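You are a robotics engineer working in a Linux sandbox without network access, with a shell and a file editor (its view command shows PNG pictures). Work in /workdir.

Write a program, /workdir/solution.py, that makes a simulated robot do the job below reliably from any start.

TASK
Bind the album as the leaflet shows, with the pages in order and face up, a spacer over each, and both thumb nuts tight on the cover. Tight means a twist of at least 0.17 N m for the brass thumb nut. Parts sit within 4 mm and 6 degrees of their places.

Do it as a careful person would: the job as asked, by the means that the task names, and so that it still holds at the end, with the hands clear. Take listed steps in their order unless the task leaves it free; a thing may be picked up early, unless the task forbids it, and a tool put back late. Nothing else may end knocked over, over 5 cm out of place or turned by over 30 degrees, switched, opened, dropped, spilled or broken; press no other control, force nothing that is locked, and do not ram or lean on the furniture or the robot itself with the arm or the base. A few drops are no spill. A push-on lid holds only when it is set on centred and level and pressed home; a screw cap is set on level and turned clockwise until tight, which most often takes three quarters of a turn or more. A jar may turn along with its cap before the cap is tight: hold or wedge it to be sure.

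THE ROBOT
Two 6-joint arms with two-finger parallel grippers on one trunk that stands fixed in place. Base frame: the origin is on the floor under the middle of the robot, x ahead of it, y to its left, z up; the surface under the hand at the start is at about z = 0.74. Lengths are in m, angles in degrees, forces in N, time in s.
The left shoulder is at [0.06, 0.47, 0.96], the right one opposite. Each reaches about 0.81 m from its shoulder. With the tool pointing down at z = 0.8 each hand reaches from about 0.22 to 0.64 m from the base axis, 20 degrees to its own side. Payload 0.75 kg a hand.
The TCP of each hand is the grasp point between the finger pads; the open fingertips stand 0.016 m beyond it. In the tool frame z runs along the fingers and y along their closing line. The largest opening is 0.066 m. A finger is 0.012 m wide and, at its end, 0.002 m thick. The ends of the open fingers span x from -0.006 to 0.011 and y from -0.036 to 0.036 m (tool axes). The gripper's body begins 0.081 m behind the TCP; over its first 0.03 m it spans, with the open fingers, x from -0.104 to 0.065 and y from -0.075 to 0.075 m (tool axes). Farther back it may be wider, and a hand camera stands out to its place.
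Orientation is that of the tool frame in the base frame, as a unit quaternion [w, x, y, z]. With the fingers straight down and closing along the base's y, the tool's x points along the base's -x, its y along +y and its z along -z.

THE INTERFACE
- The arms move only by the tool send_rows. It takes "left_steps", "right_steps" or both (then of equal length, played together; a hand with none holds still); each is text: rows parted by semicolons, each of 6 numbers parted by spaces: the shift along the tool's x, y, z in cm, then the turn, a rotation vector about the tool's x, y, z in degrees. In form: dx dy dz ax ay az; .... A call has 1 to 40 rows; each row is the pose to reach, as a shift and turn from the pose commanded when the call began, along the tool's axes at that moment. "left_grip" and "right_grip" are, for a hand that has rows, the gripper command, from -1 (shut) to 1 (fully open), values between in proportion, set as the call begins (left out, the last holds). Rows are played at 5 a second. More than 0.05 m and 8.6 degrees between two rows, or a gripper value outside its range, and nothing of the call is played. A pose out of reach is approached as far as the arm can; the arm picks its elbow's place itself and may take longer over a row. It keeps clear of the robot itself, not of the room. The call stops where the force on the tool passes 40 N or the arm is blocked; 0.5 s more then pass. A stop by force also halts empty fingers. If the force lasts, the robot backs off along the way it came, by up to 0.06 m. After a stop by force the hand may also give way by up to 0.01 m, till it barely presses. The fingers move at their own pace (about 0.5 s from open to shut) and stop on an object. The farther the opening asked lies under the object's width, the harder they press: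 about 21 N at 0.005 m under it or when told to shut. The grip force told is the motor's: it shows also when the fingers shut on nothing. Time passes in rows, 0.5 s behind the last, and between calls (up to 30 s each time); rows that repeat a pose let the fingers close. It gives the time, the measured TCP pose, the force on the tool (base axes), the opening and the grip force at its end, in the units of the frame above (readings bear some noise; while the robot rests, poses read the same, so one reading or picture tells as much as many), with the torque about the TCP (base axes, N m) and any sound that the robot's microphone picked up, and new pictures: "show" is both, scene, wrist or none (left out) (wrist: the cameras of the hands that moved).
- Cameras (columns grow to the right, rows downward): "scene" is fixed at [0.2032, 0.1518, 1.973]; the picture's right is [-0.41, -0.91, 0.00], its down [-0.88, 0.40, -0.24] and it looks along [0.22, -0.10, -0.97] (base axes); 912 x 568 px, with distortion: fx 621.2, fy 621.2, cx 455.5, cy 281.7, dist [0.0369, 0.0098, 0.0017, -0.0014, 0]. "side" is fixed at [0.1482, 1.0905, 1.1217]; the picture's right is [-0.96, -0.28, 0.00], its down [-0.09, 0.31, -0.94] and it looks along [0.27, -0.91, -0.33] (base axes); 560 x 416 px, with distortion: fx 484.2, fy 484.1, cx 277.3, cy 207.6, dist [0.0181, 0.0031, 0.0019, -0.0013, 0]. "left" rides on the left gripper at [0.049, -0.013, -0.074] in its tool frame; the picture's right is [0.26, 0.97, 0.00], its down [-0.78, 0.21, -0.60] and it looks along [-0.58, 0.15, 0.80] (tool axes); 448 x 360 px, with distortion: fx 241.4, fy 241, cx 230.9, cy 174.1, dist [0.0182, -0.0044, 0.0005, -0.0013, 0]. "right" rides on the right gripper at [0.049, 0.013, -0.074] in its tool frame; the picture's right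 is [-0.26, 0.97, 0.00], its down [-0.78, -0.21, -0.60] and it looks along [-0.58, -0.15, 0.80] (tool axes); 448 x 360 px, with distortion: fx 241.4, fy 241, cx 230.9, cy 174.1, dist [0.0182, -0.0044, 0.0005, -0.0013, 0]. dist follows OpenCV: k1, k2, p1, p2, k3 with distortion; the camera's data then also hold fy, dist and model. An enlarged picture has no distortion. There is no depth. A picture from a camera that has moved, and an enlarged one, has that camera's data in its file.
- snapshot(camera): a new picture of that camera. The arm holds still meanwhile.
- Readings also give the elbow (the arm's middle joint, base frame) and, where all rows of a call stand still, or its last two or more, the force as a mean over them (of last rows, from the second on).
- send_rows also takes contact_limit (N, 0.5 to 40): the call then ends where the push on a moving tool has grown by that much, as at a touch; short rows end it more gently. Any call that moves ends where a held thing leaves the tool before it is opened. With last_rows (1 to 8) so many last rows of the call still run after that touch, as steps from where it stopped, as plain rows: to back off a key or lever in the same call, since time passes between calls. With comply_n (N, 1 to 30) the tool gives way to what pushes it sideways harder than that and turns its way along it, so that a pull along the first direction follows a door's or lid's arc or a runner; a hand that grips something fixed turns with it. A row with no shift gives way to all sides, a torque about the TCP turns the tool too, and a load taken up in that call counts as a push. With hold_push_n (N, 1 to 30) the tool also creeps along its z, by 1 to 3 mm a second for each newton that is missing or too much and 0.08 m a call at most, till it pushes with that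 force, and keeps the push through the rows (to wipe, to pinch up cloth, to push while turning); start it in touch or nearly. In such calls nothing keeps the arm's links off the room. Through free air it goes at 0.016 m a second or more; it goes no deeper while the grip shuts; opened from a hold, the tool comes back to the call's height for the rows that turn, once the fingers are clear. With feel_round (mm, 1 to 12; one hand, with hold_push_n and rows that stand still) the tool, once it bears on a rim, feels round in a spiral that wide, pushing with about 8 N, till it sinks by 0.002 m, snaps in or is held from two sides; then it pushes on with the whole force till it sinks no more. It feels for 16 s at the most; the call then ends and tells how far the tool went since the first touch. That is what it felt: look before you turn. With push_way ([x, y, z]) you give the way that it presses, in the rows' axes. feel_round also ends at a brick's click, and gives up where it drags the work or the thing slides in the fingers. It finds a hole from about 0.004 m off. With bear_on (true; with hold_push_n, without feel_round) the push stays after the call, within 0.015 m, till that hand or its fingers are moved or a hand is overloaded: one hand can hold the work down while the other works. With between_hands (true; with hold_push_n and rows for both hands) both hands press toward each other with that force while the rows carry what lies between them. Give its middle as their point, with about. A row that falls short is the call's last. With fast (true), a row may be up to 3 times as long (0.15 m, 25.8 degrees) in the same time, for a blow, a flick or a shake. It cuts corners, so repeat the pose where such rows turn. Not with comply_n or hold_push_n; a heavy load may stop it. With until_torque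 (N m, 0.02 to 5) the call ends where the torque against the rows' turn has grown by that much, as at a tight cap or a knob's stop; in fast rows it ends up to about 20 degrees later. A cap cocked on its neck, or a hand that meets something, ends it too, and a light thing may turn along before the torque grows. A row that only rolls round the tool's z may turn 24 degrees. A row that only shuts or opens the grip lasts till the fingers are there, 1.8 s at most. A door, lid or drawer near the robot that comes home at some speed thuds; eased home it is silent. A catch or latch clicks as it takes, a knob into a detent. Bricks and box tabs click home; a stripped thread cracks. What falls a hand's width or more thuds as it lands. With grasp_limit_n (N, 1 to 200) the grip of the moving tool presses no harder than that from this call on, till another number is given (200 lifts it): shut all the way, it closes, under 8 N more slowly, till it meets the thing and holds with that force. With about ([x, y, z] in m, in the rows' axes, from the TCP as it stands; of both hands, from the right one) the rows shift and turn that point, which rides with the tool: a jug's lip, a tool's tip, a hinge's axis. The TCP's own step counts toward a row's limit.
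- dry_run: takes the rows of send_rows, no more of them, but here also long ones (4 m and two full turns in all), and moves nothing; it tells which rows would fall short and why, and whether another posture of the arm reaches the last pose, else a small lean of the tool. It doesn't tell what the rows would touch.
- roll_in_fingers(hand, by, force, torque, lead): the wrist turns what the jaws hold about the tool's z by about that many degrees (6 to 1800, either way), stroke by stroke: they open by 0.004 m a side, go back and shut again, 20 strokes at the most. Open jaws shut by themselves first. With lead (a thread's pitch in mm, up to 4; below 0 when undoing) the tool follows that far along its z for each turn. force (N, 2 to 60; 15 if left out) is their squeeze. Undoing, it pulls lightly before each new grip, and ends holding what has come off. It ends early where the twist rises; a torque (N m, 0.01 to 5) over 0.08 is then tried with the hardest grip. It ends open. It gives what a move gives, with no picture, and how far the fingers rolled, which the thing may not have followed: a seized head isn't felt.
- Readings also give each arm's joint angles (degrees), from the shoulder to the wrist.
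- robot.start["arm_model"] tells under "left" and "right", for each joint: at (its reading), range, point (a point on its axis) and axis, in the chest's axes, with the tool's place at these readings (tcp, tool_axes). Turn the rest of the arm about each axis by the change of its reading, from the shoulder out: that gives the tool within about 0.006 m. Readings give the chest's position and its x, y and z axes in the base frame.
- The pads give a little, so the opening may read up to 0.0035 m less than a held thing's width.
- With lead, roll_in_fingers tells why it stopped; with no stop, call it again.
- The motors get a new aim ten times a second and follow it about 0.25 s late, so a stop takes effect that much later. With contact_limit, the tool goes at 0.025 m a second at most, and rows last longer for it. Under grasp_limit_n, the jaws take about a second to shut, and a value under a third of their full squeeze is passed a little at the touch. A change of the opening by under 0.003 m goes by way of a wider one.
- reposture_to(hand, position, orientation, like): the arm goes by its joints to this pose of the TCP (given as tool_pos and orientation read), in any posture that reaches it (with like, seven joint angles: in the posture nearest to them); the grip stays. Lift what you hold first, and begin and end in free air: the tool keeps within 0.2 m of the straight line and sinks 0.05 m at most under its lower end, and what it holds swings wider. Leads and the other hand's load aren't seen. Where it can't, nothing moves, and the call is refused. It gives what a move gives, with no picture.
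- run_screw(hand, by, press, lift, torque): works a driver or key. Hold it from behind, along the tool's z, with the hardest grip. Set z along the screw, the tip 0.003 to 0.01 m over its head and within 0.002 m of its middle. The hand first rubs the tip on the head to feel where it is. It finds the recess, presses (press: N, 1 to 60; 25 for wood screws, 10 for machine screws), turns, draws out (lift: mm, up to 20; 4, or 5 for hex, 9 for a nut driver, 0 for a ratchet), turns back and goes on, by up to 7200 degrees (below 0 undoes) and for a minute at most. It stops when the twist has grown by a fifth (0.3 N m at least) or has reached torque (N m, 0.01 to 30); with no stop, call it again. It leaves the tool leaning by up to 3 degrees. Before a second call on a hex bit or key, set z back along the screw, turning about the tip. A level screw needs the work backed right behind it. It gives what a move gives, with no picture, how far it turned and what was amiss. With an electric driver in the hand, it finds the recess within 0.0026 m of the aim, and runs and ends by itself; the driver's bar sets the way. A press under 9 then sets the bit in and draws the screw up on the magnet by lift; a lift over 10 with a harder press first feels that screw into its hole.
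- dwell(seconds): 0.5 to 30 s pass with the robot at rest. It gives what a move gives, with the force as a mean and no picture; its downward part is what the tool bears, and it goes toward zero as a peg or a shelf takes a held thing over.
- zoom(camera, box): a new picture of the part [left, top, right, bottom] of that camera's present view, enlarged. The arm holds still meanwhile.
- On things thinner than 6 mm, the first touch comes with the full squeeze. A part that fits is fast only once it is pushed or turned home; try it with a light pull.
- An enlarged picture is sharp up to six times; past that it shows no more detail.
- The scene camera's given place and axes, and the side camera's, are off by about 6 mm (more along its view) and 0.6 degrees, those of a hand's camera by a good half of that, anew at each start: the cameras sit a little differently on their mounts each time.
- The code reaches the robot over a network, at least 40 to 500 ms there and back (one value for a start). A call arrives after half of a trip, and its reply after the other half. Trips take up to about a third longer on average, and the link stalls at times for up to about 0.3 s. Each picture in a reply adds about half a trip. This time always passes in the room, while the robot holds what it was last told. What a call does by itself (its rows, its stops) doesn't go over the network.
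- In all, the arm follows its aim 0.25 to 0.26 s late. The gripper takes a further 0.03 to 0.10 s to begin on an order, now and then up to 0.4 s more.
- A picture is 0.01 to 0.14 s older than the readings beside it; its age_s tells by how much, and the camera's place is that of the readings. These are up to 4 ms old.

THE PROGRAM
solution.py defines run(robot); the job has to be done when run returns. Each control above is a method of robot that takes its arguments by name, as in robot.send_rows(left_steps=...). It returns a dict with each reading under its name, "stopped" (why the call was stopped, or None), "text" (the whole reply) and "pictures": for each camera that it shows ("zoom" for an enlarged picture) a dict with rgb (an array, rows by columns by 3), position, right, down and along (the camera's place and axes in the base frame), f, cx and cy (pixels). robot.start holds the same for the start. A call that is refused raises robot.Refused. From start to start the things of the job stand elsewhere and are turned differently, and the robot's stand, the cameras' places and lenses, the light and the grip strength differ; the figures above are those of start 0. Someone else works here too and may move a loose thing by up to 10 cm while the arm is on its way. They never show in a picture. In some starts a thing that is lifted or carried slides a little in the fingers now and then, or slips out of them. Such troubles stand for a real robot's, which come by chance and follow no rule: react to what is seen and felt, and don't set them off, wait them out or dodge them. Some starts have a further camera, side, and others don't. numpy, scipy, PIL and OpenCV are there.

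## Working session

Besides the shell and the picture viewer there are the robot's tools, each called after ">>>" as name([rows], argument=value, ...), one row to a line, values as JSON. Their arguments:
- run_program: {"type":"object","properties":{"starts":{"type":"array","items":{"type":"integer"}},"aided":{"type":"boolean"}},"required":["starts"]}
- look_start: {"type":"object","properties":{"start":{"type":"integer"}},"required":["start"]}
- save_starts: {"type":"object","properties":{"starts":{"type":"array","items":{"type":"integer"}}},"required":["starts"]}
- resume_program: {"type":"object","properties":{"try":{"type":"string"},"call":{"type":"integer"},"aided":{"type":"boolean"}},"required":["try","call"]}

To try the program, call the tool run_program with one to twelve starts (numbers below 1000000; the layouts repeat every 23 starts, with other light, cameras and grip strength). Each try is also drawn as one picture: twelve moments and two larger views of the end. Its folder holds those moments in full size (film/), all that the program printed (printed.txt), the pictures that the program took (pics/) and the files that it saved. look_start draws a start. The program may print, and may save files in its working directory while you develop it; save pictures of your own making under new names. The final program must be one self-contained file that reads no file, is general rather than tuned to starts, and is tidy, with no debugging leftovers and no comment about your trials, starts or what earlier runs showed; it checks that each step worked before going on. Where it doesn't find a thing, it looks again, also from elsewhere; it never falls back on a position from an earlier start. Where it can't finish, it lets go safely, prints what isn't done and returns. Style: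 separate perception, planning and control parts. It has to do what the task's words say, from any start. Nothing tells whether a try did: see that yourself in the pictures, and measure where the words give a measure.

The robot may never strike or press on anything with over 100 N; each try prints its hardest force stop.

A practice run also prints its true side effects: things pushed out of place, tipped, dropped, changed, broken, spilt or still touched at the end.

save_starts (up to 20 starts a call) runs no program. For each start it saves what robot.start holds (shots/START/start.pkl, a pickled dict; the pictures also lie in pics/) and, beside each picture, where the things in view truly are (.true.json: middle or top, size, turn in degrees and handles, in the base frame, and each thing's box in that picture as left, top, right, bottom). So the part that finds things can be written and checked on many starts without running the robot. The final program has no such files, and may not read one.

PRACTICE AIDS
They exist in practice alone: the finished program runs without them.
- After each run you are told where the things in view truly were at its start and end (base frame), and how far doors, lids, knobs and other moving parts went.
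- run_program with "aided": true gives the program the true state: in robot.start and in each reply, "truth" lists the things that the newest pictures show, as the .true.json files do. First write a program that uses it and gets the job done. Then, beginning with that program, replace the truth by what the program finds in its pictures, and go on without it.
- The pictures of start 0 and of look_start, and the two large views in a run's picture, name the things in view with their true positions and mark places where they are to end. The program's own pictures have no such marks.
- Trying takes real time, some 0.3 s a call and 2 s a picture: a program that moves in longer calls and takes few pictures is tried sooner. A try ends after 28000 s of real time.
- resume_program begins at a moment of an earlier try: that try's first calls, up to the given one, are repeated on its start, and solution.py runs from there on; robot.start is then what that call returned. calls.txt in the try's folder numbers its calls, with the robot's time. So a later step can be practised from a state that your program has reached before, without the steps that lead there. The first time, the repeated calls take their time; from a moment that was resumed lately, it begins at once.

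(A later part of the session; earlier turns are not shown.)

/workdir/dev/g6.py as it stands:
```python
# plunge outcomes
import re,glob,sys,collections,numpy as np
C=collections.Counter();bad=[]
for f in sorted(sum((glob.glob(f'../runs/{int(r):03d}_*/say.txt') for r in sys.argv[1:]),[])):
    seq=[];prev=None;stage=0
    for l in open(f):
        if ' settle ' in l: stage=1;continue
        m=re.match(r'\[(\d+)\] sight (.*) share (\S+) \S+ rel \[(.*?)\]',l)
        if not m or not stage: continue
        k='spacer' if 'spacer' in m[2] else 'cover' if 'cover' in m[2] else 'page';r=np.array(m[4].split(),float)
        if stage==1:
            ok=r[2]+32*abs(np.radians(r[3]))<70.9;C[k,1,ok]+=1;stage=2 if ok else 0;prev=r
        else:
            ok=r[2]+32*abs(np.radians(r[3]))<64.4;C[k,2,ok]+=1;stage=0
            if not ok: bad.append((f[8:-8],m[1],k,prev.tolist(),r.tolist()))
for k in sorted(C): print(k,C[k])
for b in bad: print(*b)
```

>>> run_program(starts=[131,133,151,153,155,156,176,178,179,174], aided=true)

```text
start 131: the program ran to its end; ended at 1711 s after 640 calls; force stops 0; side effects: none; picture: runs/051_start131/film.png
truly, at the start (base frame, m): album back middle [0.492, 0.068, 0.777], turned -177.0 degrees; orange album page middle [0.349, 0.315, 0.745], turned -94.0 degrees; album spacer middle [0.47, 0.173, 0.744], turned 108.0 degrees; green album page middle [0.353, -0.094, 0.745], turned -92.0 degrees; album spacer middle [0.353, 0.072, 0.744], turned -13.0 degrees; purple album page middle [0.496, 0.459, 0.745], turned 94.0 degrees; album spacer middle [0.64, -0.09, 0.744], turned -116.0 degrees; yellow album page middle [0.304, 0.521, 0.745], turned -88.0 degrees; album spacer middle [0.576, -0.195, 0.744],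 turned 139.0 degrees; pink album page middle [0.52, 0.286, 0.745], turned -167.0 degrees; album spacer middle [0.502, -0.325, 0.744], turned -109.0 degrees; album cover middle [0.308, -0.289, 0.747], turned -90.0 degrees; brass thumb nut middle [0.367, 0.189, 0.746], turned 4.0 degrees; brass thumb nut middle [0.272, 0.061, 0.746], turned -3.0 degrees
truly, at the end (base frame, m): album back middle [0.432, -0.3, 0.777], turned -83.0 degrees; orange album page middle [0.434, -0.306, 0.75], turned -83.0 degrees; album spacer middle [0.425, -0.238, 0.795], turned -83.0 degrees; green album page middle [0.433, -0.307, 0.761], turned -83.0 degrees; album spacer middle [0.425, -0.239, 0.773], turned 97.0 degrees; purple album page middle [0.432, -0.306, 0.772], turned -84.0 degrees; album spacer middle [0.424, -0.238, 0.784], turned 97.0 degrees; yellow album page middle [0.433, -0.307, 0.783], turned -83.0 degrees; album spacer middle [0.425, -0.239, 0.762], turned -83.0 degrees; pink album page middle [0.432, -0.307, 0.794], turned -83.0 degrees; album spacer middle [0.425, -0.238, 0.751], turned -83.0 degrees; album cover middle [0.431, -0.3, 0.807], turned -84.0 degrees; brass thumb nut middle [0.457, -0.235, 0.811], turned -69.0 degrees; brass thumb nut middle [0.393, -0.242, 0.811], turned -43.0 degrees
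The album is bound.

start 133: the program ran to its end; ended at 1437 s after 637 calls; force stops 0; side effects: none; picture: runs/051_start133/film.png
truly, at the start (base frame, m): album back middle [0.459, -0.017, 0.777], turned -91.0 degrees; orange album page middle [0.376, 0.169, 0.745], turned -96.0 degrees; album spacer middle [0.534, -0.151, 0.744], turned -91.0 degrees; green album page middle [0.348, -0.235, 0.745], turned -95.0 degrees; album spacer middle [0.6, -0.493, 0.744], turned -100.0 degrees; purple album page middle [0.672, 0.403, 0.745], turned -22.0 degrees; album spacer middle [0.727, -0.244, 0.744], turned -179.0 degrees; yellow album page middle [0.351, 0.369, 0.745], turned 76.0 degrees; album spacer middle [0.547, -0.39, 0.744], turned -80.0 degrees; pink album page middle [0.526, 0.215, 0.745], turned -102.0 degrees; album spacer middle [0.583, -0.292, 0.744], turned 60.0 degrees; album cover middle [0.358, -0.457, 0.747], turned 102.0 degrees; brass thumb nut middle [0.299, -0.071, 0.746], turned 11.0 degrees; brass thumb nut middle [0.49, -0.225, 0.746], turned -144.0 degrees
truly, at the end (base frame, m): album back middle [0.37, -0.257, 0.777], turned -84.0 degrees; orange album page middle [0.371, -0.264, 0.75], turned -84.0 degrees; album spacer middle [0.364, -0.195, 0.784], turned 95.0 degrees; green album page middle [0.371, -0.264, 0.761], turned -84.0 degrees; album spacer middle [0.363, -0.195, 0.762], turned 96.0 degrees; purple album page middle [0.371, -0.264, 0.772], turned -84.0 degrees; album spacer middle [0.364, -0.195, 0.795], turned 96.0 degrees; yellow album page middle [0.37, -0.264, 0.783], turned -84.0 degrees; album spacer middle [0.363, -0.195, 0.751], turned 96.0 degrees; pink album page middle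 [0.37, -0.263, 0.794], turned -85.0 degrees; album spacer middle [0.363, -0.195, 0.773], turned -84.0 degrees; album cover middle [0.37, -0.257, 0.807], turned -84.0 degrees; brass thumb nut middle [0.332, -0.199, 0.811], turned -68.0 degrees; brass thumb nut middle [0.396, -0.192, 0.811], turned 161.0 degrees
The album is bound.

start 151: the program ran to its end; ended at 1730 s after 706 calls; force stops 0; side effects: none; picture: runs/051_start151/film.png
truly, at the start (base frame, m): album back middle [0.425, 0.175, 0.777], turned -78.0 degrees; orange album page middle [0.299, 0.373, 0.745], turned -83.0 degrees; album spacer middle [0.58, -0.107, 0.744], turned -105.0 degrees; green album page middle [0.321, -0.017, 0.745], turned -89.0 degrees; album spacer middle [0.546, -0.046, 0.744], turned -93.0 degrees; purple album page middle [0.48, 0.599, 0.745], turned 90.0 degrees; album spacer middle [0.231, 0.012, 0.744], turned 178.0 degrees; yellow album page middle [0.297, 0.59, 0.745], turned -92.0 degrees; album spacer middle [0.586, 0.094, 0.744], turned -93.0 degrees; pink album page middle [0.475, 0.379, 0.745], turned 20.0 degrees; album spacer middle [0.462, -0.249, 0.744], turned 10.0 degrees; album cover middle [0.3, -0.341, 0.747], turned -79.0 degrees; brass thumb nut middle [0.578, 0.208, 0.746], turned -54.0 degrees; brass thumb nut middle [0.262, 0.135, 0.746], turned 60.0 degrees
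truly, at the end (base frame, m): album back middle [0.434, -0.263, 0.777], turned -79.0 degrees; orange album page middle [0.436, -0.269, 0.75], turned -79.0 degrees; album spacer middle [0.423, -0.202, 0.773], turned 100.0 degrees; green album page middle [0.435, -0.27, 0.761], turned -79.0 degrees; album spacer middle [0.422, -0.202, 0.784], turned -79.0 degrees; purple album page middle [0.435, -0.269, 0.772], turned -79.0 degrees; album spacer middle [0.423, -0.202, 0.762], turned 101.0 degrees; yellow album page middle [0.435, -0.27, 0.783], turned -80.0 degrees; album spacer middle [0.422, -0.202, 0.795], turned 100.0 degrees; pink album page middle [0.435, -0.27, 0.794], turned -80.0 degrees; album spacer middle [0.423, -0.203, 0.751], turned 101.0 degrees; album cover middle [0.434, -0.263, 0.807], turned -80.0 degrees; brass thumb nut middle [0.454, -0.197, 0.811], turned -96.0 degrees; brass thumb nut middle [0.391, -0.208, 0.811], turned 20.0 degrees
The album is bound.

start 153: the program ran to its end; ended at 1961 s after 812 calls; force stops 0; side effects: none; picture: runs/051_start153/film.png
truly, at the start (base frame, m): album back middle [0.49, 0.082, 0.777], turned -85.0 degrees; orange album page middle [0.429, 0.304, 0.745], turned 87.0 degrees; album spacer middle [0.625, 0.069, 0.744], turned 160.0 degrees; green album page middle [0.356, -0.095, 0.745], turned 164.0 degrees; album spacer middle [0.518, -0.127, 0.744], turned -61.0 degrees; purple album page middle [0.59, 0.532, 0.745], turned -102.0 degrees; album spacer middle [0.632, -0.141, 0.744], turned 32.0 degrees; yellow album page middle [0.363, 0.503, 0.745], turned -84.0 degrees; album spacer middle [0.564, -0.359, 0.744], turned -89.0 degrees; pink album page middle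 [0.599, 0.328, 0.745], turned -176.0 degrees; album spacer middle [0.552, -0.292, 0.744], turned -76.0 degrees; album cover middle [0.366, -0.32, 0.747], turned -77.0 degrees; brass thumb nut middle [0.595, -0.027, 0.746], turned -153.0 degrees; brass thumb nut middle [0.619, 0.191, 0.746], turned -113.0 degrees
truly, at the end (base frame, m): album back middle [0.514, -0.277, 0.777], turned -57.0 degrees; orange album page middle [0.518, -0.283, 0.75], turned -57.0 degrees; album spacer middle [0.48, -0.225, 0.795], turned 123.0 degrees; green album page middle [0.516, -0.283, 0.761], turned -57.0 degrees; album spacer middle [0.479, -0.226, 0.773], turned 123.0 degrees; purple album page middle [0.517, -0.283, 0.772], turned -57.0 degrees; album spacer middle [0.479, -0.225, 0.784], turned -56.0 degrees; yellow album page middle [0.516, -0.284, 0.783], turned -57.0 degrees; album spacer middle [0.48, -0.225, 0.751], turned 123.0 degrees; pink album page middle [0.518, -0.283, 0.794], turned -56.0 degrees; album spacer middle [0.479, -0.226, 0.762], turned 123.0 degrees; album cover middle [0.514, -0.277, 0.807], turned -57.0 degrees; brass thumb nut middle [0.453, -0.243, 0.811], turned -166.0 degrees; brass thumb nut middle [0.506, -0.208, 0.811], turned -123.0 degrees
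While threading the green page: the right arm was stopped in row 6 (right hand): the held thing left the tool; the commanded pose is now the measured one
While threading the spacer: the left arm was stopped in row 3 (left hand): the held thing left the tool; the commanded pose is now the measured one
The album is bound.

start 155: the program ran to its end; ended at 1547 s after 638 calls; force stops 0; side effects: none; picture: runs/051_start155/film.png
truly, at the start (base frame, m): album back middle [0.558, 0.073, 0.777], turned -106.0 degrees; orange album page middle [0.304, 0.219, 0.745], turned -87.0 degrees; album spacer middle [0.6, -0.328, 0.744], turned 104.0 degrees; green album page middle [0.308, -0.149, 0.745], turned -90.0 degrees; album spacer middle [0.626, -0.087, 0.744], turned 41.0 degrees; purple album page middle [0.554, 0.469, 0.745], turned 148.0 degrees; album spacer middle [0.439, -0.103, 0.744], turned 104.0 degrees; yellow album page middle [0.291, 0.47, 0.745], turned -94.0 degrees; album spacer middle [0.42, 0.13, 0.744], turned -27.0 degrees; pink album page middle [0.551, 0.275, 0.745], turned -3.0 degrees; album spacer middle [0.552, -0.191, 0.744], turned 78.0 degrees; album cover middle [0.338, -0.34, 0.747], turned -100.0 degrees; brass thumb nut middle [0.278, 0.044, 0.746], turned 136.0 degrees; brass thumb nut middle [0.409, 0.288, 0.746], turned -89.0 degrees
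truly, at the end (base frame, m): album back middle [0.399, -0.251, 0.777], turned -91.0 degrees; orange album page middle [0.399, -0.258, 0.75], turned -91.0 degrees; album spacer middle [0.399, -0.189, 0.762], turned -91.0 degrees; green album page middle [0.398, -0.258, 0.761], turned -91.0 degrees; album spacer middle [0.399, -0.189, 0.784], turned -91.0 degrees; purple album page middle [0.399, -0.258, 0.772], turned -91.0 degrees; album spacer middle [0.399, -0.189, 0.751], turned -91.0 degrees; yellow album page middle [0.398, -0.257, 0.783], turned -91.0 degrees; album spacer middle [0.4, -0.189, 0.795], turned 89.0 degrees; pink album page middle [0.399, -0.257, 0.794], turned -91.0 degrees; album spacer middle [0.399, -0.189, 0.773], turned -91.0 degrees; album cover middle [0.398, -0.251, 0.807], turned -91.0 degrees; brass thumb nut middle [0.367, -0.189, 0.811], turned 107.0 degrees; brass thumb nut middle [0.431, -0.19, 0.811], turned -168.0 degrees
The album is bound.

start 156: the program ran to its end; ended at 1396 s after 575 calls; force stops 0; side effects: none; picture: runs/051_start156/film.png
truly, at the start (base frame, m): album back middle [0.459, -0.017, 0.777], turned -91.0 degrees; orange album page middle [0.376, 0.169, 0.745], turned -96.0 degrees; album spacer middle [0.534, -0.151, 0.744], turned -91.0 degrees; green album page middle [0.348, -0.235, 0.745], turned -95.0 degrees; album spacer middle [0.6, -0.493, 0.744], turned -100.0 degrees; purple album page middle [0.672, 0.403, 0.745], turned -22.0 degrees; album spacer middle [0.727, -0.244, 0.744], turned -179.0 degrees; yellow album page middle [0.351, 0.369, 0.745], turned 76.0 degrees; album spacer middle [0.547, -0.39, 0.744], turned -80.0 degrees; pink album page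 middle [0.526, 0.215, 0.745], turned -102.0 degrees; album spacer middle [0.583, -0.292, 0.744], turned 60.0 degrees; album cover middle [0.358, -0.457, 0.747], turned 102.0 degrees; brass thumb nut middle [0.299, -0.071, 0.746], turned 11.0 degrees; brass thumb nut middle [0.49, -0.225, 0.746], turned -144.0 degrees
truly, at the end (base frame, m): album back middle [0.361, -0.232, 0.777], turned -87.0 degrees; orange album page middle [0.361, -0.239, 0.75], turned -87.0 degrees; album spacer middle [0.358, -0.169, 0.784], turned 93.0 degrees; green album page middle [0.361, -0.238, 0.761], turned -87.0 degrees; album spacer middle [0.358, -0.169, 0.762], turned 92.0 degrees; purple album page middle [0.36, -0.238, 0.772], turned -88.0 degrees; album spacer middle [0.359, -0.17, 0.795], turned 93.0 degrees; yellow album page middle [0.361, -0.238, 0.783], turned -88.0 degrees; album spacer middle [0.358, -0.169, 0.751], turned 93.0 degrees; pink album page middle [0.361, -0.238, 0.794], turned -88.0 degrees; album spacer middle [0.358, -0.17, 0.773], turned -88.0 degrees; album cover middle [0.361, -0.231, 0.807], turned -87.0 degrees; brass thumb nut middle [0.326, -0.171, 0.811], turned -13.0 degrees; brass thumb nut middle [0.39, -0.168, 0.811], turned 150.0 degrees
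The album is bound.

start 176: the program ran to its end; ended at 2091 s after 859 calls; force stops 0; side effects: none; picture: runs/051_start176/film.png
truly, at the start (base frame, m): album back middle [0.49, 0.082, 0.777], turned -85.0 degrees; orange album page middle [0.429, 0.304, 0.745], turned 87.0 degrees; album spacer middle [0.625, 0.069, 0.744], turned 160.0 degrees; green album page middle [0.356, -0.095, 0.745], turned 164.0 degrees; album spacer middle [0.518, -0.127, 0.744], turned -61.0 degrees; purple album page middle [0.59, 0.532, 0.745], turned -102.0 degrees; album spacer middle [0.632, -0.141, 0.744], turned 32.0 degrees; yellow album page middle [0.363, 0.503, 0.745], turned -84.0 degrees; album spacer middle [0.564, -0.359, 0.744], turned -89.0 degrees; pink album page middle [0.599, 0.328, 0.745], turned -176.0 degrees; album spacer middle [0.552, -0.292, 0.744], turned -76.0 degrees; album cover middle [0.366, -0.32, 0.747], turned -77.0 degrees; brass thumb nut middle [0.595, -0.027, 0.746], turned -153.0 degrees; brass thumb nut middle [0.619, 0.191, 0.746], turned -113.0 degrees
truly, at the end (base frame, m): album back middle [0.525, -0.291, 0.777], turned -64.0 degrees; orange album page middle [0.528, -0.296, 0.75], turned -63.0 degrees; album spacer middle [0.498, -0.235, 0.795], turned -64.0 degrees; green album page middle [0.529, -0.297, 0.761], turned -63.0 degrees; album spacer middle [0.497, -0.236, 0.773], turned 116.0 degrees; purple album page middle [0.527, -0.297, 0.772], turned -64.0 degrees; album spacer middle [0.497, -0.235, 0.784], turned -63.0 degrees; yellow album page middle [0.528, -0.297, 0.783], turned -64.0 degrees; album spacer middle [0.498, -0.235, 0.751], turned 117.0 degrees; pink album page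 middle [0.528, -0.296, 0.794], turned -63.0 degrees; album spacer middle [0.498, -0.236, 0.762], turned 117.0 degrees; album cover middle [0.524, -0.291, 0.807], turned -64.0 degrees; brass thumb nut middle [0.469, -0.249, 0.811], turned 138.0 degrees; brass thumb nut middle [0.526, -0.221, 0.811], turned -133.0 degrees
While threading the purple page: the left arm was stopped in row 24 (left hand): the held thing left the tool; the commanded pose is now the measured one
While checking a nut: the nut is not on its post
The album is bound.

start 178: the program ran to its end; ended at 1923 s after 736 calls; force stops 0; side effects: none; picture: runs/051_start178/film.png
truly, at the start (base frame, m): album back middle [0.558, 0.073, 0.777], turned -106.0 degrees; orange album page middle [0.304, 0.219, 0.745], turned -87.0 degrees; album spacer middle [0.6, -0.329, 0.744], turned 104.0 degrees; green album page middle [0.308, -0.149, 0.745], turned -90.0 degrees; album spacer middle [0.626, -0.087, 0.744], turned 41.0 degrees; purple album page middle [0.554, 0.469, 0.745], turned 148.0 degrees; album spacer middle [0.439, -0.103, 0.744], turned 104.0 degrees; yellow album page middle [0.291, 0.47, 0.745], turned -94.0 degrees; album spacer middle [0.42, 0.129, 0.744], turned -27.0 degrees; pink album page middle [0.551, 0.274, 0.745], turned -3.0 degrees; album spacer middle [0.551, -0.191, 0.744], turned 78.0 degrees; album cover middle [0.338, -0.34, 0.747], turned -100.0 degrees; brass thumb nut middle [0.278, 0.044, 0.746], turned 136.0 degrees; brass thumb nut middle [0.41, 0.288, 0.746], turned -89.0 degrees
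truly, at the end (base frame, m): album back middle [0.395, -0.262, 0.777], turned -88.0 degrees; orange album page middle [0.396, -0.268, 0.75], turned -88.0 degrees; album spacer middle [0.393, -0.2, 0.762], turned -88.0 degrees; green album page middle [0.395, -0.269, 0.761], turned -88.0 degrees; album spacer middle [0.393, -0.2, 0.784], turned -88.0 degrees; purple album page middle [0.395, -0.269, 0.772], turned -88.0 degrees; album spacer middle [0.393, -0.2, 0.751], turned -88.0 degrees; yellow album page middle [0.395, -0.269, 0.783], turned -88.0 degrees; album spacer middle [0.393, -0.2, 0.795], turned 92.0 degrees; pink album page middle [0.395, -0.268, 0.794], turned -88.0 degrees; album spacer middle [0.393, -0.2, 0.773], turned -88.0 degrees; album cover middle [0.395, -0.262, 0.807], turned -88.0 degrees; brass thumb nut middle [0.361, -0.202, 0.811], turned 64.0 degrees; brass thumb nut middle [0.425, -0.199, 0.811], turned -162.0 degrees
While threading the cover: the right arm was stopped in row 21 (right hand): the held thing left the tool; the commanded pose is now the measured one
The album is bound.

start 179: the program ran to its end; ended at 1580 s after 609 calls; force stops 0; side effects: none; picture: runs/051_start179/film.png
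truly, at the start (base frame, m): album back middle [0.459, -0.017, 0.777], turned -91.0 degrees; orange album page middle [0.376, 0.169, 0.745], turned -96.0 degrees; album spacer middle [0.534, -0.151, 0.744], turned -91.0 degrees; green album page middle [0.348, -0.235, 0.745], turned -95.0 degrees; album spacer middle [0.6, -0.493, 0.744], turned -100.0 degrees; purple album page middle [0.672, 0.403, 0.745], turned -22.0 degrees; album spacer middle [0.727, -0.244, 0.744], turned -179.0 degrees; yellow album page middle [0.351, 0.369, 0.745], turned 76.0 degrees; album spacer middle [0.547, -0.39, 0.744], turned -80.0 degrees; pink album page middle [0.526, 0.215, 0.745], turned -102.0 degrees; album spacer middle [0.583, -0.292, 0.744], turned 60.0 degrees; album cover middle [0.358, -0.457, 0.747], turned 102.0 degrees; brass thumb nut middle [0.299, -0.071, 0.746], turned 11.0 degrees; brass thumb nut middle [0.49, -0.225, 0.746], turned -144.0 degrees
truly, at the end (base frame, m): album back middle [0.361, -0.252, 0.777], turned -86.0 degrees; orange album page middle [0.361, -0.258, 0.75], turned -86.0 degrees; album spacer middle [0.356, -0.19, 0.784], turned 94.0 degrees; green album page middle [0.361, -0.259, 0.761], turned -86.0 degrees; album spacer middle [0.357, -0.19, 0.762], turned 94.0 degrees; purple album page middle [0.361, -0.258, 0.772], turned -86.0 degrees; album spacer middle [0.357, -0.19, 0.795], turned 94.0 degrees; yellow album page middle [0.361, -0.258, 0.783], turned -86.0 degrees; album spacer middle [0.357, -0.19, 0.751], turned 94.0 degrees; pink album page middle [0.361, -0.258, 0.794], turned -86.0 degrees; album spacer middle [0.356, -0.19, 0.773], turned -86.0 degrees; album cover middle [0.361, -0.251, 0.807], turned -86.0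 degrees; brass thumb nut middle [0.325, -0.192, 0.811], turned -67.0 degrees; brass thumb nut middle [0.389, -0.188, 0.811], turned -173.0 degrees
The album is bound.

start 174: the program ran to its end; ended at 1874 s after 741 calls; force stops 0; side effects: none; picture: runs/051_start174/film.png
truly, at the start (base frame, m): album back middle [0.426, 0.175, 0.777], turned -78.0 degrees; orange album page middle [0.299, 0.373, 0.745], turned -83.0 degrees; album spacer middle [0.58, -0.107, 0.744], turned -105.0 degrees; green album page middle [0.321, -0.018, 0.745], turned -89.0 degrees; album spacer middle [0.546, -0.046, 0.744], turned -93.0 degrees; purple album page middle [0.48, 0.599, 0.745], turned 90.0 degrees; album spacer middle [0.231, 0.012, 0.744], turned 178.0 degrees; yellow album page middle [0.297, 0.59, 0.745], turned -92.0 degrees; album spacer middle [0.586, 0.093, 0.744], turned -93.0 degrees; pink album page middle [0.475, 0.379, 0.745], turned 20.0 degrees; album spacer middle [0.462, -0.249, 0.744], turned 10.0 degrees; album cover middle [0.3, -0.341, 0.747], turned -79.0 degrees; brass thumb nut middle [0.578, 0.208, 0.746], turned -54.0 degrees; brass thumb nut middle [0.262, 0.135, 0.746], turned 60.0 degrees; album leaflet middle [0.788, 0.181, 0.873], turned -95.0 degrees
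truly, at the end (base frame, m): album back middle [0.434, -0.276, 0.777], turned -81.0 degrees; orange album page middle [0.435, -0.282, 0.75], turned -81.0 degrees; album spacer middle [0.423, -0.215, 0.773], turned 99.0 degrees; green album page middle [0.434, -0.282, 0.761], turned -81.0 degrees; album spacer middle [0.423, -0.215, 0.784], turned 99.0 degrees; purple album page middle [0.434, -0.283, 0.772], turned -81.0 degrees; album spacer middle [0.423, -0.215, 0.762], turned 99.0 degrees; yellow album page middle [0.435, -0.283, 0.783], turned -80.0 degrees; album spacer middle [0.423, -0.215, 0.795], turned 100.0 degrees; pink album page middle [0.434, -0.282, 0.794], turned -81.0 degrees; album spacer middle [0.424, -0.215, 0.751], turned 99.0 degrees; album cover middle [0.434, -0.276, 0.807], turned -80.0 degrees; brass thumb nut middle [0.455, -0.21, 0.811], turned -108.0 degrees; brass thumb nut middle [0.392, -0.22, 0.811], turned 24.0 degrees
The album is bound.
```

```bash
cd /workdir; grep -A5 -h "move spacer.*rough" runs/051_start*/say.txt | grep -E "move |closed" | cut -c1-120; grep -B14 -A12 "not on its post" runs/051_start176/say.txt | cut -c1-170; cd dev; python g6.py 48 51 2>&1 | tail -20
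```

```text
[269] move spacer right tilt 33 rough [ 0.647 -0.095] -> (array([ 0.418, -0.466]), -90)
[276] closed 0.0214 27.6 off [ 1.1 -0.9  1.2 -0.1 -0.2 -0. ]
[347] move spacer right tilt -40 rough [ 0.728 -0.244] -> (array([ 0.522, -0.39 ]), 0)
[353] closed 0.0216 32.0 off [ 0.5  0.5  0.2 -0.   0.  -0.1]
[142] move spacer right tilt 18 rough [0.234 0.002] -> (array([ 0.305, -0.102]), -30)
[145] move spacer right tilt 10 rough [0.243 0.012] -> (array([ 0.305, -0.102]), -30)
[151] closed 0.021 32.8 off [-2.9 -0.1 -0.6 -0.2  0.1  0.2]
[236] move spacer right tilt 18 rough [ 0.582 -0.118] -> (array([ 0.35 , -0.162]), -45)
[243] closed 0.0216 31.6 off [ 2.9  1.5  0.6  0.4 -0.6  0.1]
[315] move spacer right tilt 18 rough [ 0.549 -0.056] -> (array([ 0.35 , -0.162]), -45)
[322] closed 0.0216 31.0 off [ 1.8  1.6  0.4  0.4 -0.3  0.2]
[402] move spacer left tilt -18 rough [0.588 0.083] -> (array([ 0.29 , -0.082]), 15)
[409] closed 0.0216 31.1 off [ 2.6  0.3  0.5 -0.4 -0.3  0.4]
[403] move spacer right tilt 33 rough [ 0.633 -0.138] -> (array([ 0.432, -0.468]), -90)
[410] closed 0.0212 28.9 off [-0.1  1.5  0.9  0.  -0.3  0.2]
[488] move spacer left tilt -40 rough [0.626 0.072] -> (array([ 0.417, -0.128]), -150)
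[501] move spacer left tilt -33 rough [0.628 0.07 ] -> (array([ 0.432, -0.108]), 30)
[508] closed 0.0214 28.1 off [ 1.7 -0.4  0.9 -0.3 -0.2  0.2]
[281] move spacer right tilt 33 rough [ 0.624 -0.089] -> (array([ 0.301, -0.152]), -30)
[288] closed 0.0216 24.2 off [ 2.3 -2.2  1.4  0.1 -0.  -0. ]
[304] move spacer right tilt -40 rough [ 0.728 -0.249] -> (array([ 0.522, -0.396]), 0)
[310] closed 0.0215 31.0 off [ 2.6  0.4  2.1 -0.  -0.4 -0.1]
[149] move spacer right tilt 18 rough [0.235 0.013] -> (array([ 0.309, -0.11 ]), -30)
[156] closed 0.0209 32.3 off [-2.7 -1.2 -2.6 -0.5  0.2  0.3]
[237] move spacer right tilt 18 rough [ 0.584 -0.107] -> (array([ 0.339, -0.15 ]), -45)
[244] closed 0.0216 30.6 off [ 0.3  0.5  0.   0.1 -0.1  0.2]
[352] move spacer right tilt 18 rough [ 0.551 -0.045] -> (array([ 0.339, -0.15 ]), -45)
[359] closed 0.0216 30.5 off [ 0.7 -0.2 -0.5 -0.2  0.1  0.2]
[428] move spacer left tilt -18 rough [0.59  0.094] -> (array([ 0.294, -0.09 ]), 15)
[435] closed 0.0216 30.3 off [ 0.  -2.2  0.9 -0.1 -0.3 -0.3]
[386] move spacer right tilt 33 rough [ 0.633 -0.132] -> (array([ 0.417, -0.48 ]), -90)
[393] closed 0.0216 21.5 off [ 2.2 -0.7  1.8  0.2 -0.2  0.3]
[490] move spacer left tilt -33 rough [0.626 0.077] -> (array([ 0.402, -0.12 ]), -150)
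[497] closed 0.0216 21.4 off [ 0.2 -1.6  0.3 -0.1 -0.1  0.2]
[310] move spacer right tilt 33 rough [ 0.624 -0.091] -> (array([ 0.301, -0.132]), -30)
[317] closed 0.0209 30.2 off [ 2.3  0.2  0.1  0.1 -0.2  0.2]
[321] move spacer right tilt -40 rough [ 0.726 -0.241] -> (array([ 0.518, -0.388]), 0)
[328] closed 0.0208 29.7 off [ 1.9 -0.   2.1  0.3 -0.4 -0.1]
[792] stopped right stopped in row 6 (right hand): the torque grew by the amount asked; the commanded pose is now the measured one []
[792] stroke 0.24 True 18 [-3.1, -1.8, 11.6] 0.0216 [0.12, -0.08, -0.09] z 72.4 -0.6 -1.6 1.9
[793] CHECKPOINT checking a nut
[794] cover share 0.71 [-0.1  0.6 -3.3  0.1 -0.6  1.6]
[796] find nut share 0.95 [ 0.6 -2.  65.8  0.  -0.  -0. ]
[797] regrip share 0.91 [ 0.4 -2.6  0.2]
[797]   miss [-0.8  2.5 18.4 -0.2  0.4  0. ]
[798] regrip share 0.90 [-0.1 -0.1  0.4]
[798]   miss [-1.5 -1.6 -1.4 -0.1  0.5  0. ]
[799] regrip share 0.92 [-0.1 -0.2  0.4]
[799]   miss [ 0.7  0.4  1.2  0.1 -0.3  0. ]
[802] gripped 0.023
[804] stroke 0.24 False 64 [2.0, 0.4, 12.8] 0.0216 [0.11, -0.32, 0.19] z 67.9 -0.9 -3.8 8.4
[807] regrip share 0.39 [ 3.8  5.2 -0. ]
[807] TROUBLE checking a nut the nut is not on its post 
[812] map album 0.77 [ 8.5  3.6  1.4  0.   0.  -2.6]
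[812] map 0 of 0 []
[813] cover share 0.73 [-1.6  2.  -1.4  0.  -0.6 -0.1]
[815] find nut share 0.94 [ 0.8 -1.3 66.   0.  -0.   0. ]
[816] regrip share 0.92 [ 0.1 -2.   0.2]
[816]   miss [-1.3  3.4 19.7  0.   0.  -0. ]
[817] regrip share 0.93 [ 0.1 -0.3  0.4]
[817]   miss [-0.8  0.6  0.8  0.1 -0.1  0. ]
[819] gripped 0.023
[821] stopped right stopped in row 8 (right hand): the torque grew by the amount asked; the commanded pose is now the measured one []
[821] stroke 0.24 True 23 [3.2, 2.3, 12.8] 0.0216 [0.01, -0.05, -0.21] z 70.4 -0.4 -2.4 1.5
[822] CHECKPOINT checking a nut
051_start133 113 page [-1.3, -0.1, 68.8, 0.1, 0.3, 0.1] [-1.4, -0.4, 65.5, 2.5, 1.4, 0.0]
051_start133 196 page [-1.0, 0.3, 69.2, 0.1, 0.3, 0.3] [-0.6, 0.5, 63.7, 4.9, 1.6, 0.4]
051_start151 220 page [-0.4, 0.5, 67.5, -0.0, -0.1, -0.1] [-0.7, 0.8, 66.1, 0.2, 0.5, 0.0]
051_start153 77 page [-0.8, 0.0, 67.6, -0.1, 0.1, -0.2] [-1.0, 0.3, 65.9, -0.2, 1.5, -0.1]
051_start153 103 spacer [-0.8, 0.5, 68.3, 0.2, -0.0, -0.2] [-0.9, 0.7, 66.3, 0.2, -0.0, -0.1]
051_start153 474 page [-0.4, 0.8, 67.3, -0.0, 0.0, -0.1] [-0.6, 0.9, 66.6, 0.3, 0.7, -0.1]
051_start155 226 spacer [0.0, -0.4, 67.9, 0.4, 0.1, 0.5] [-0.2, -0.8, 66.2, -0.1, -0.0, 0.0]
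051_start155 269 page [-0.0, 0.3, 68.5, 0.3, 0.2, 0.1] [0.0, -0.1, 66.6, 0.7, 3.0, -0.3]
051_start155 390 spacer [-0.6, -0.4, 68.2, 0.2, 0.1, 0.2] [-0.6, -0.6, 65.1, -4.5, 0.2, 0.0]
051_start174 335 page [-0.6, -0.0, 68.5, 0.2, 0.2, 0.0] [-0.2, 0.1, 64.3, 3.1, 3.1, -0.2]
051_start174 486 cover [-0.0, -0.8, 67.9, -0.0, 0.1, 0.0] [-0.1, -0.6, 64.6, 0.2, 3.6, 0.0]
051_start176 132 page [-0.7, -0.9, 68.2, 0.1, 0.1, 0.3] [-0.8, -0.6, 66.3, -0.4, 2.7, 0.1]
051_start176 175 spacer [-0.6, 0.3, 68.4, 0.0, -0.1, 0.4] [-0.6, 0.5, 66.1, 0.3, -0.1, 0.3]
051_start176 200 spacer [-0.3, 0.4, 66.7, -0.1, 0.1, 0.0] [-0.4, 0.6, 66.2, 0.5, 0.1, 0.2]
051_start176 254 page [-0.5, 0.4, 68.6, -0.1, 0.3, -0.4] [-0.6, 0.9, 65.9, -0.0, 0.6, 0.3]
051_start176 415 spacer [-0.0, -0.7, 67.0, -0.1, 0.0, 0.0] [-0.2, -0.8, 66.1, 0.1, 0.1, 0.2]
051_start176 459 page [-1.3, 1.0, 67.4, -0.1, -0.1, 0.0] [-1.3, 1.0, 67.2, -0.8, 2.0, -0.3]
051_start178 249 spacer [-0.8, -0.7, 67.9, 0.2, -0.1, 0.1] [-0.9, -0.5, 65.2, -1.2, 0.2, -0.2]
051_start178 339 spacer [-0.3, 0.5, 68.2, 0.3, 0.1, 0.2] [0.2, -0.5, 64.6, -2.7, 0.1, 0.2]
051_start179 128 spacer [-1.0, -0.5, 68.7, 0.2, -0.4, 0.6] [-1.3, -0.7, 65.4, -1.7, 0.2, 0.2]
```

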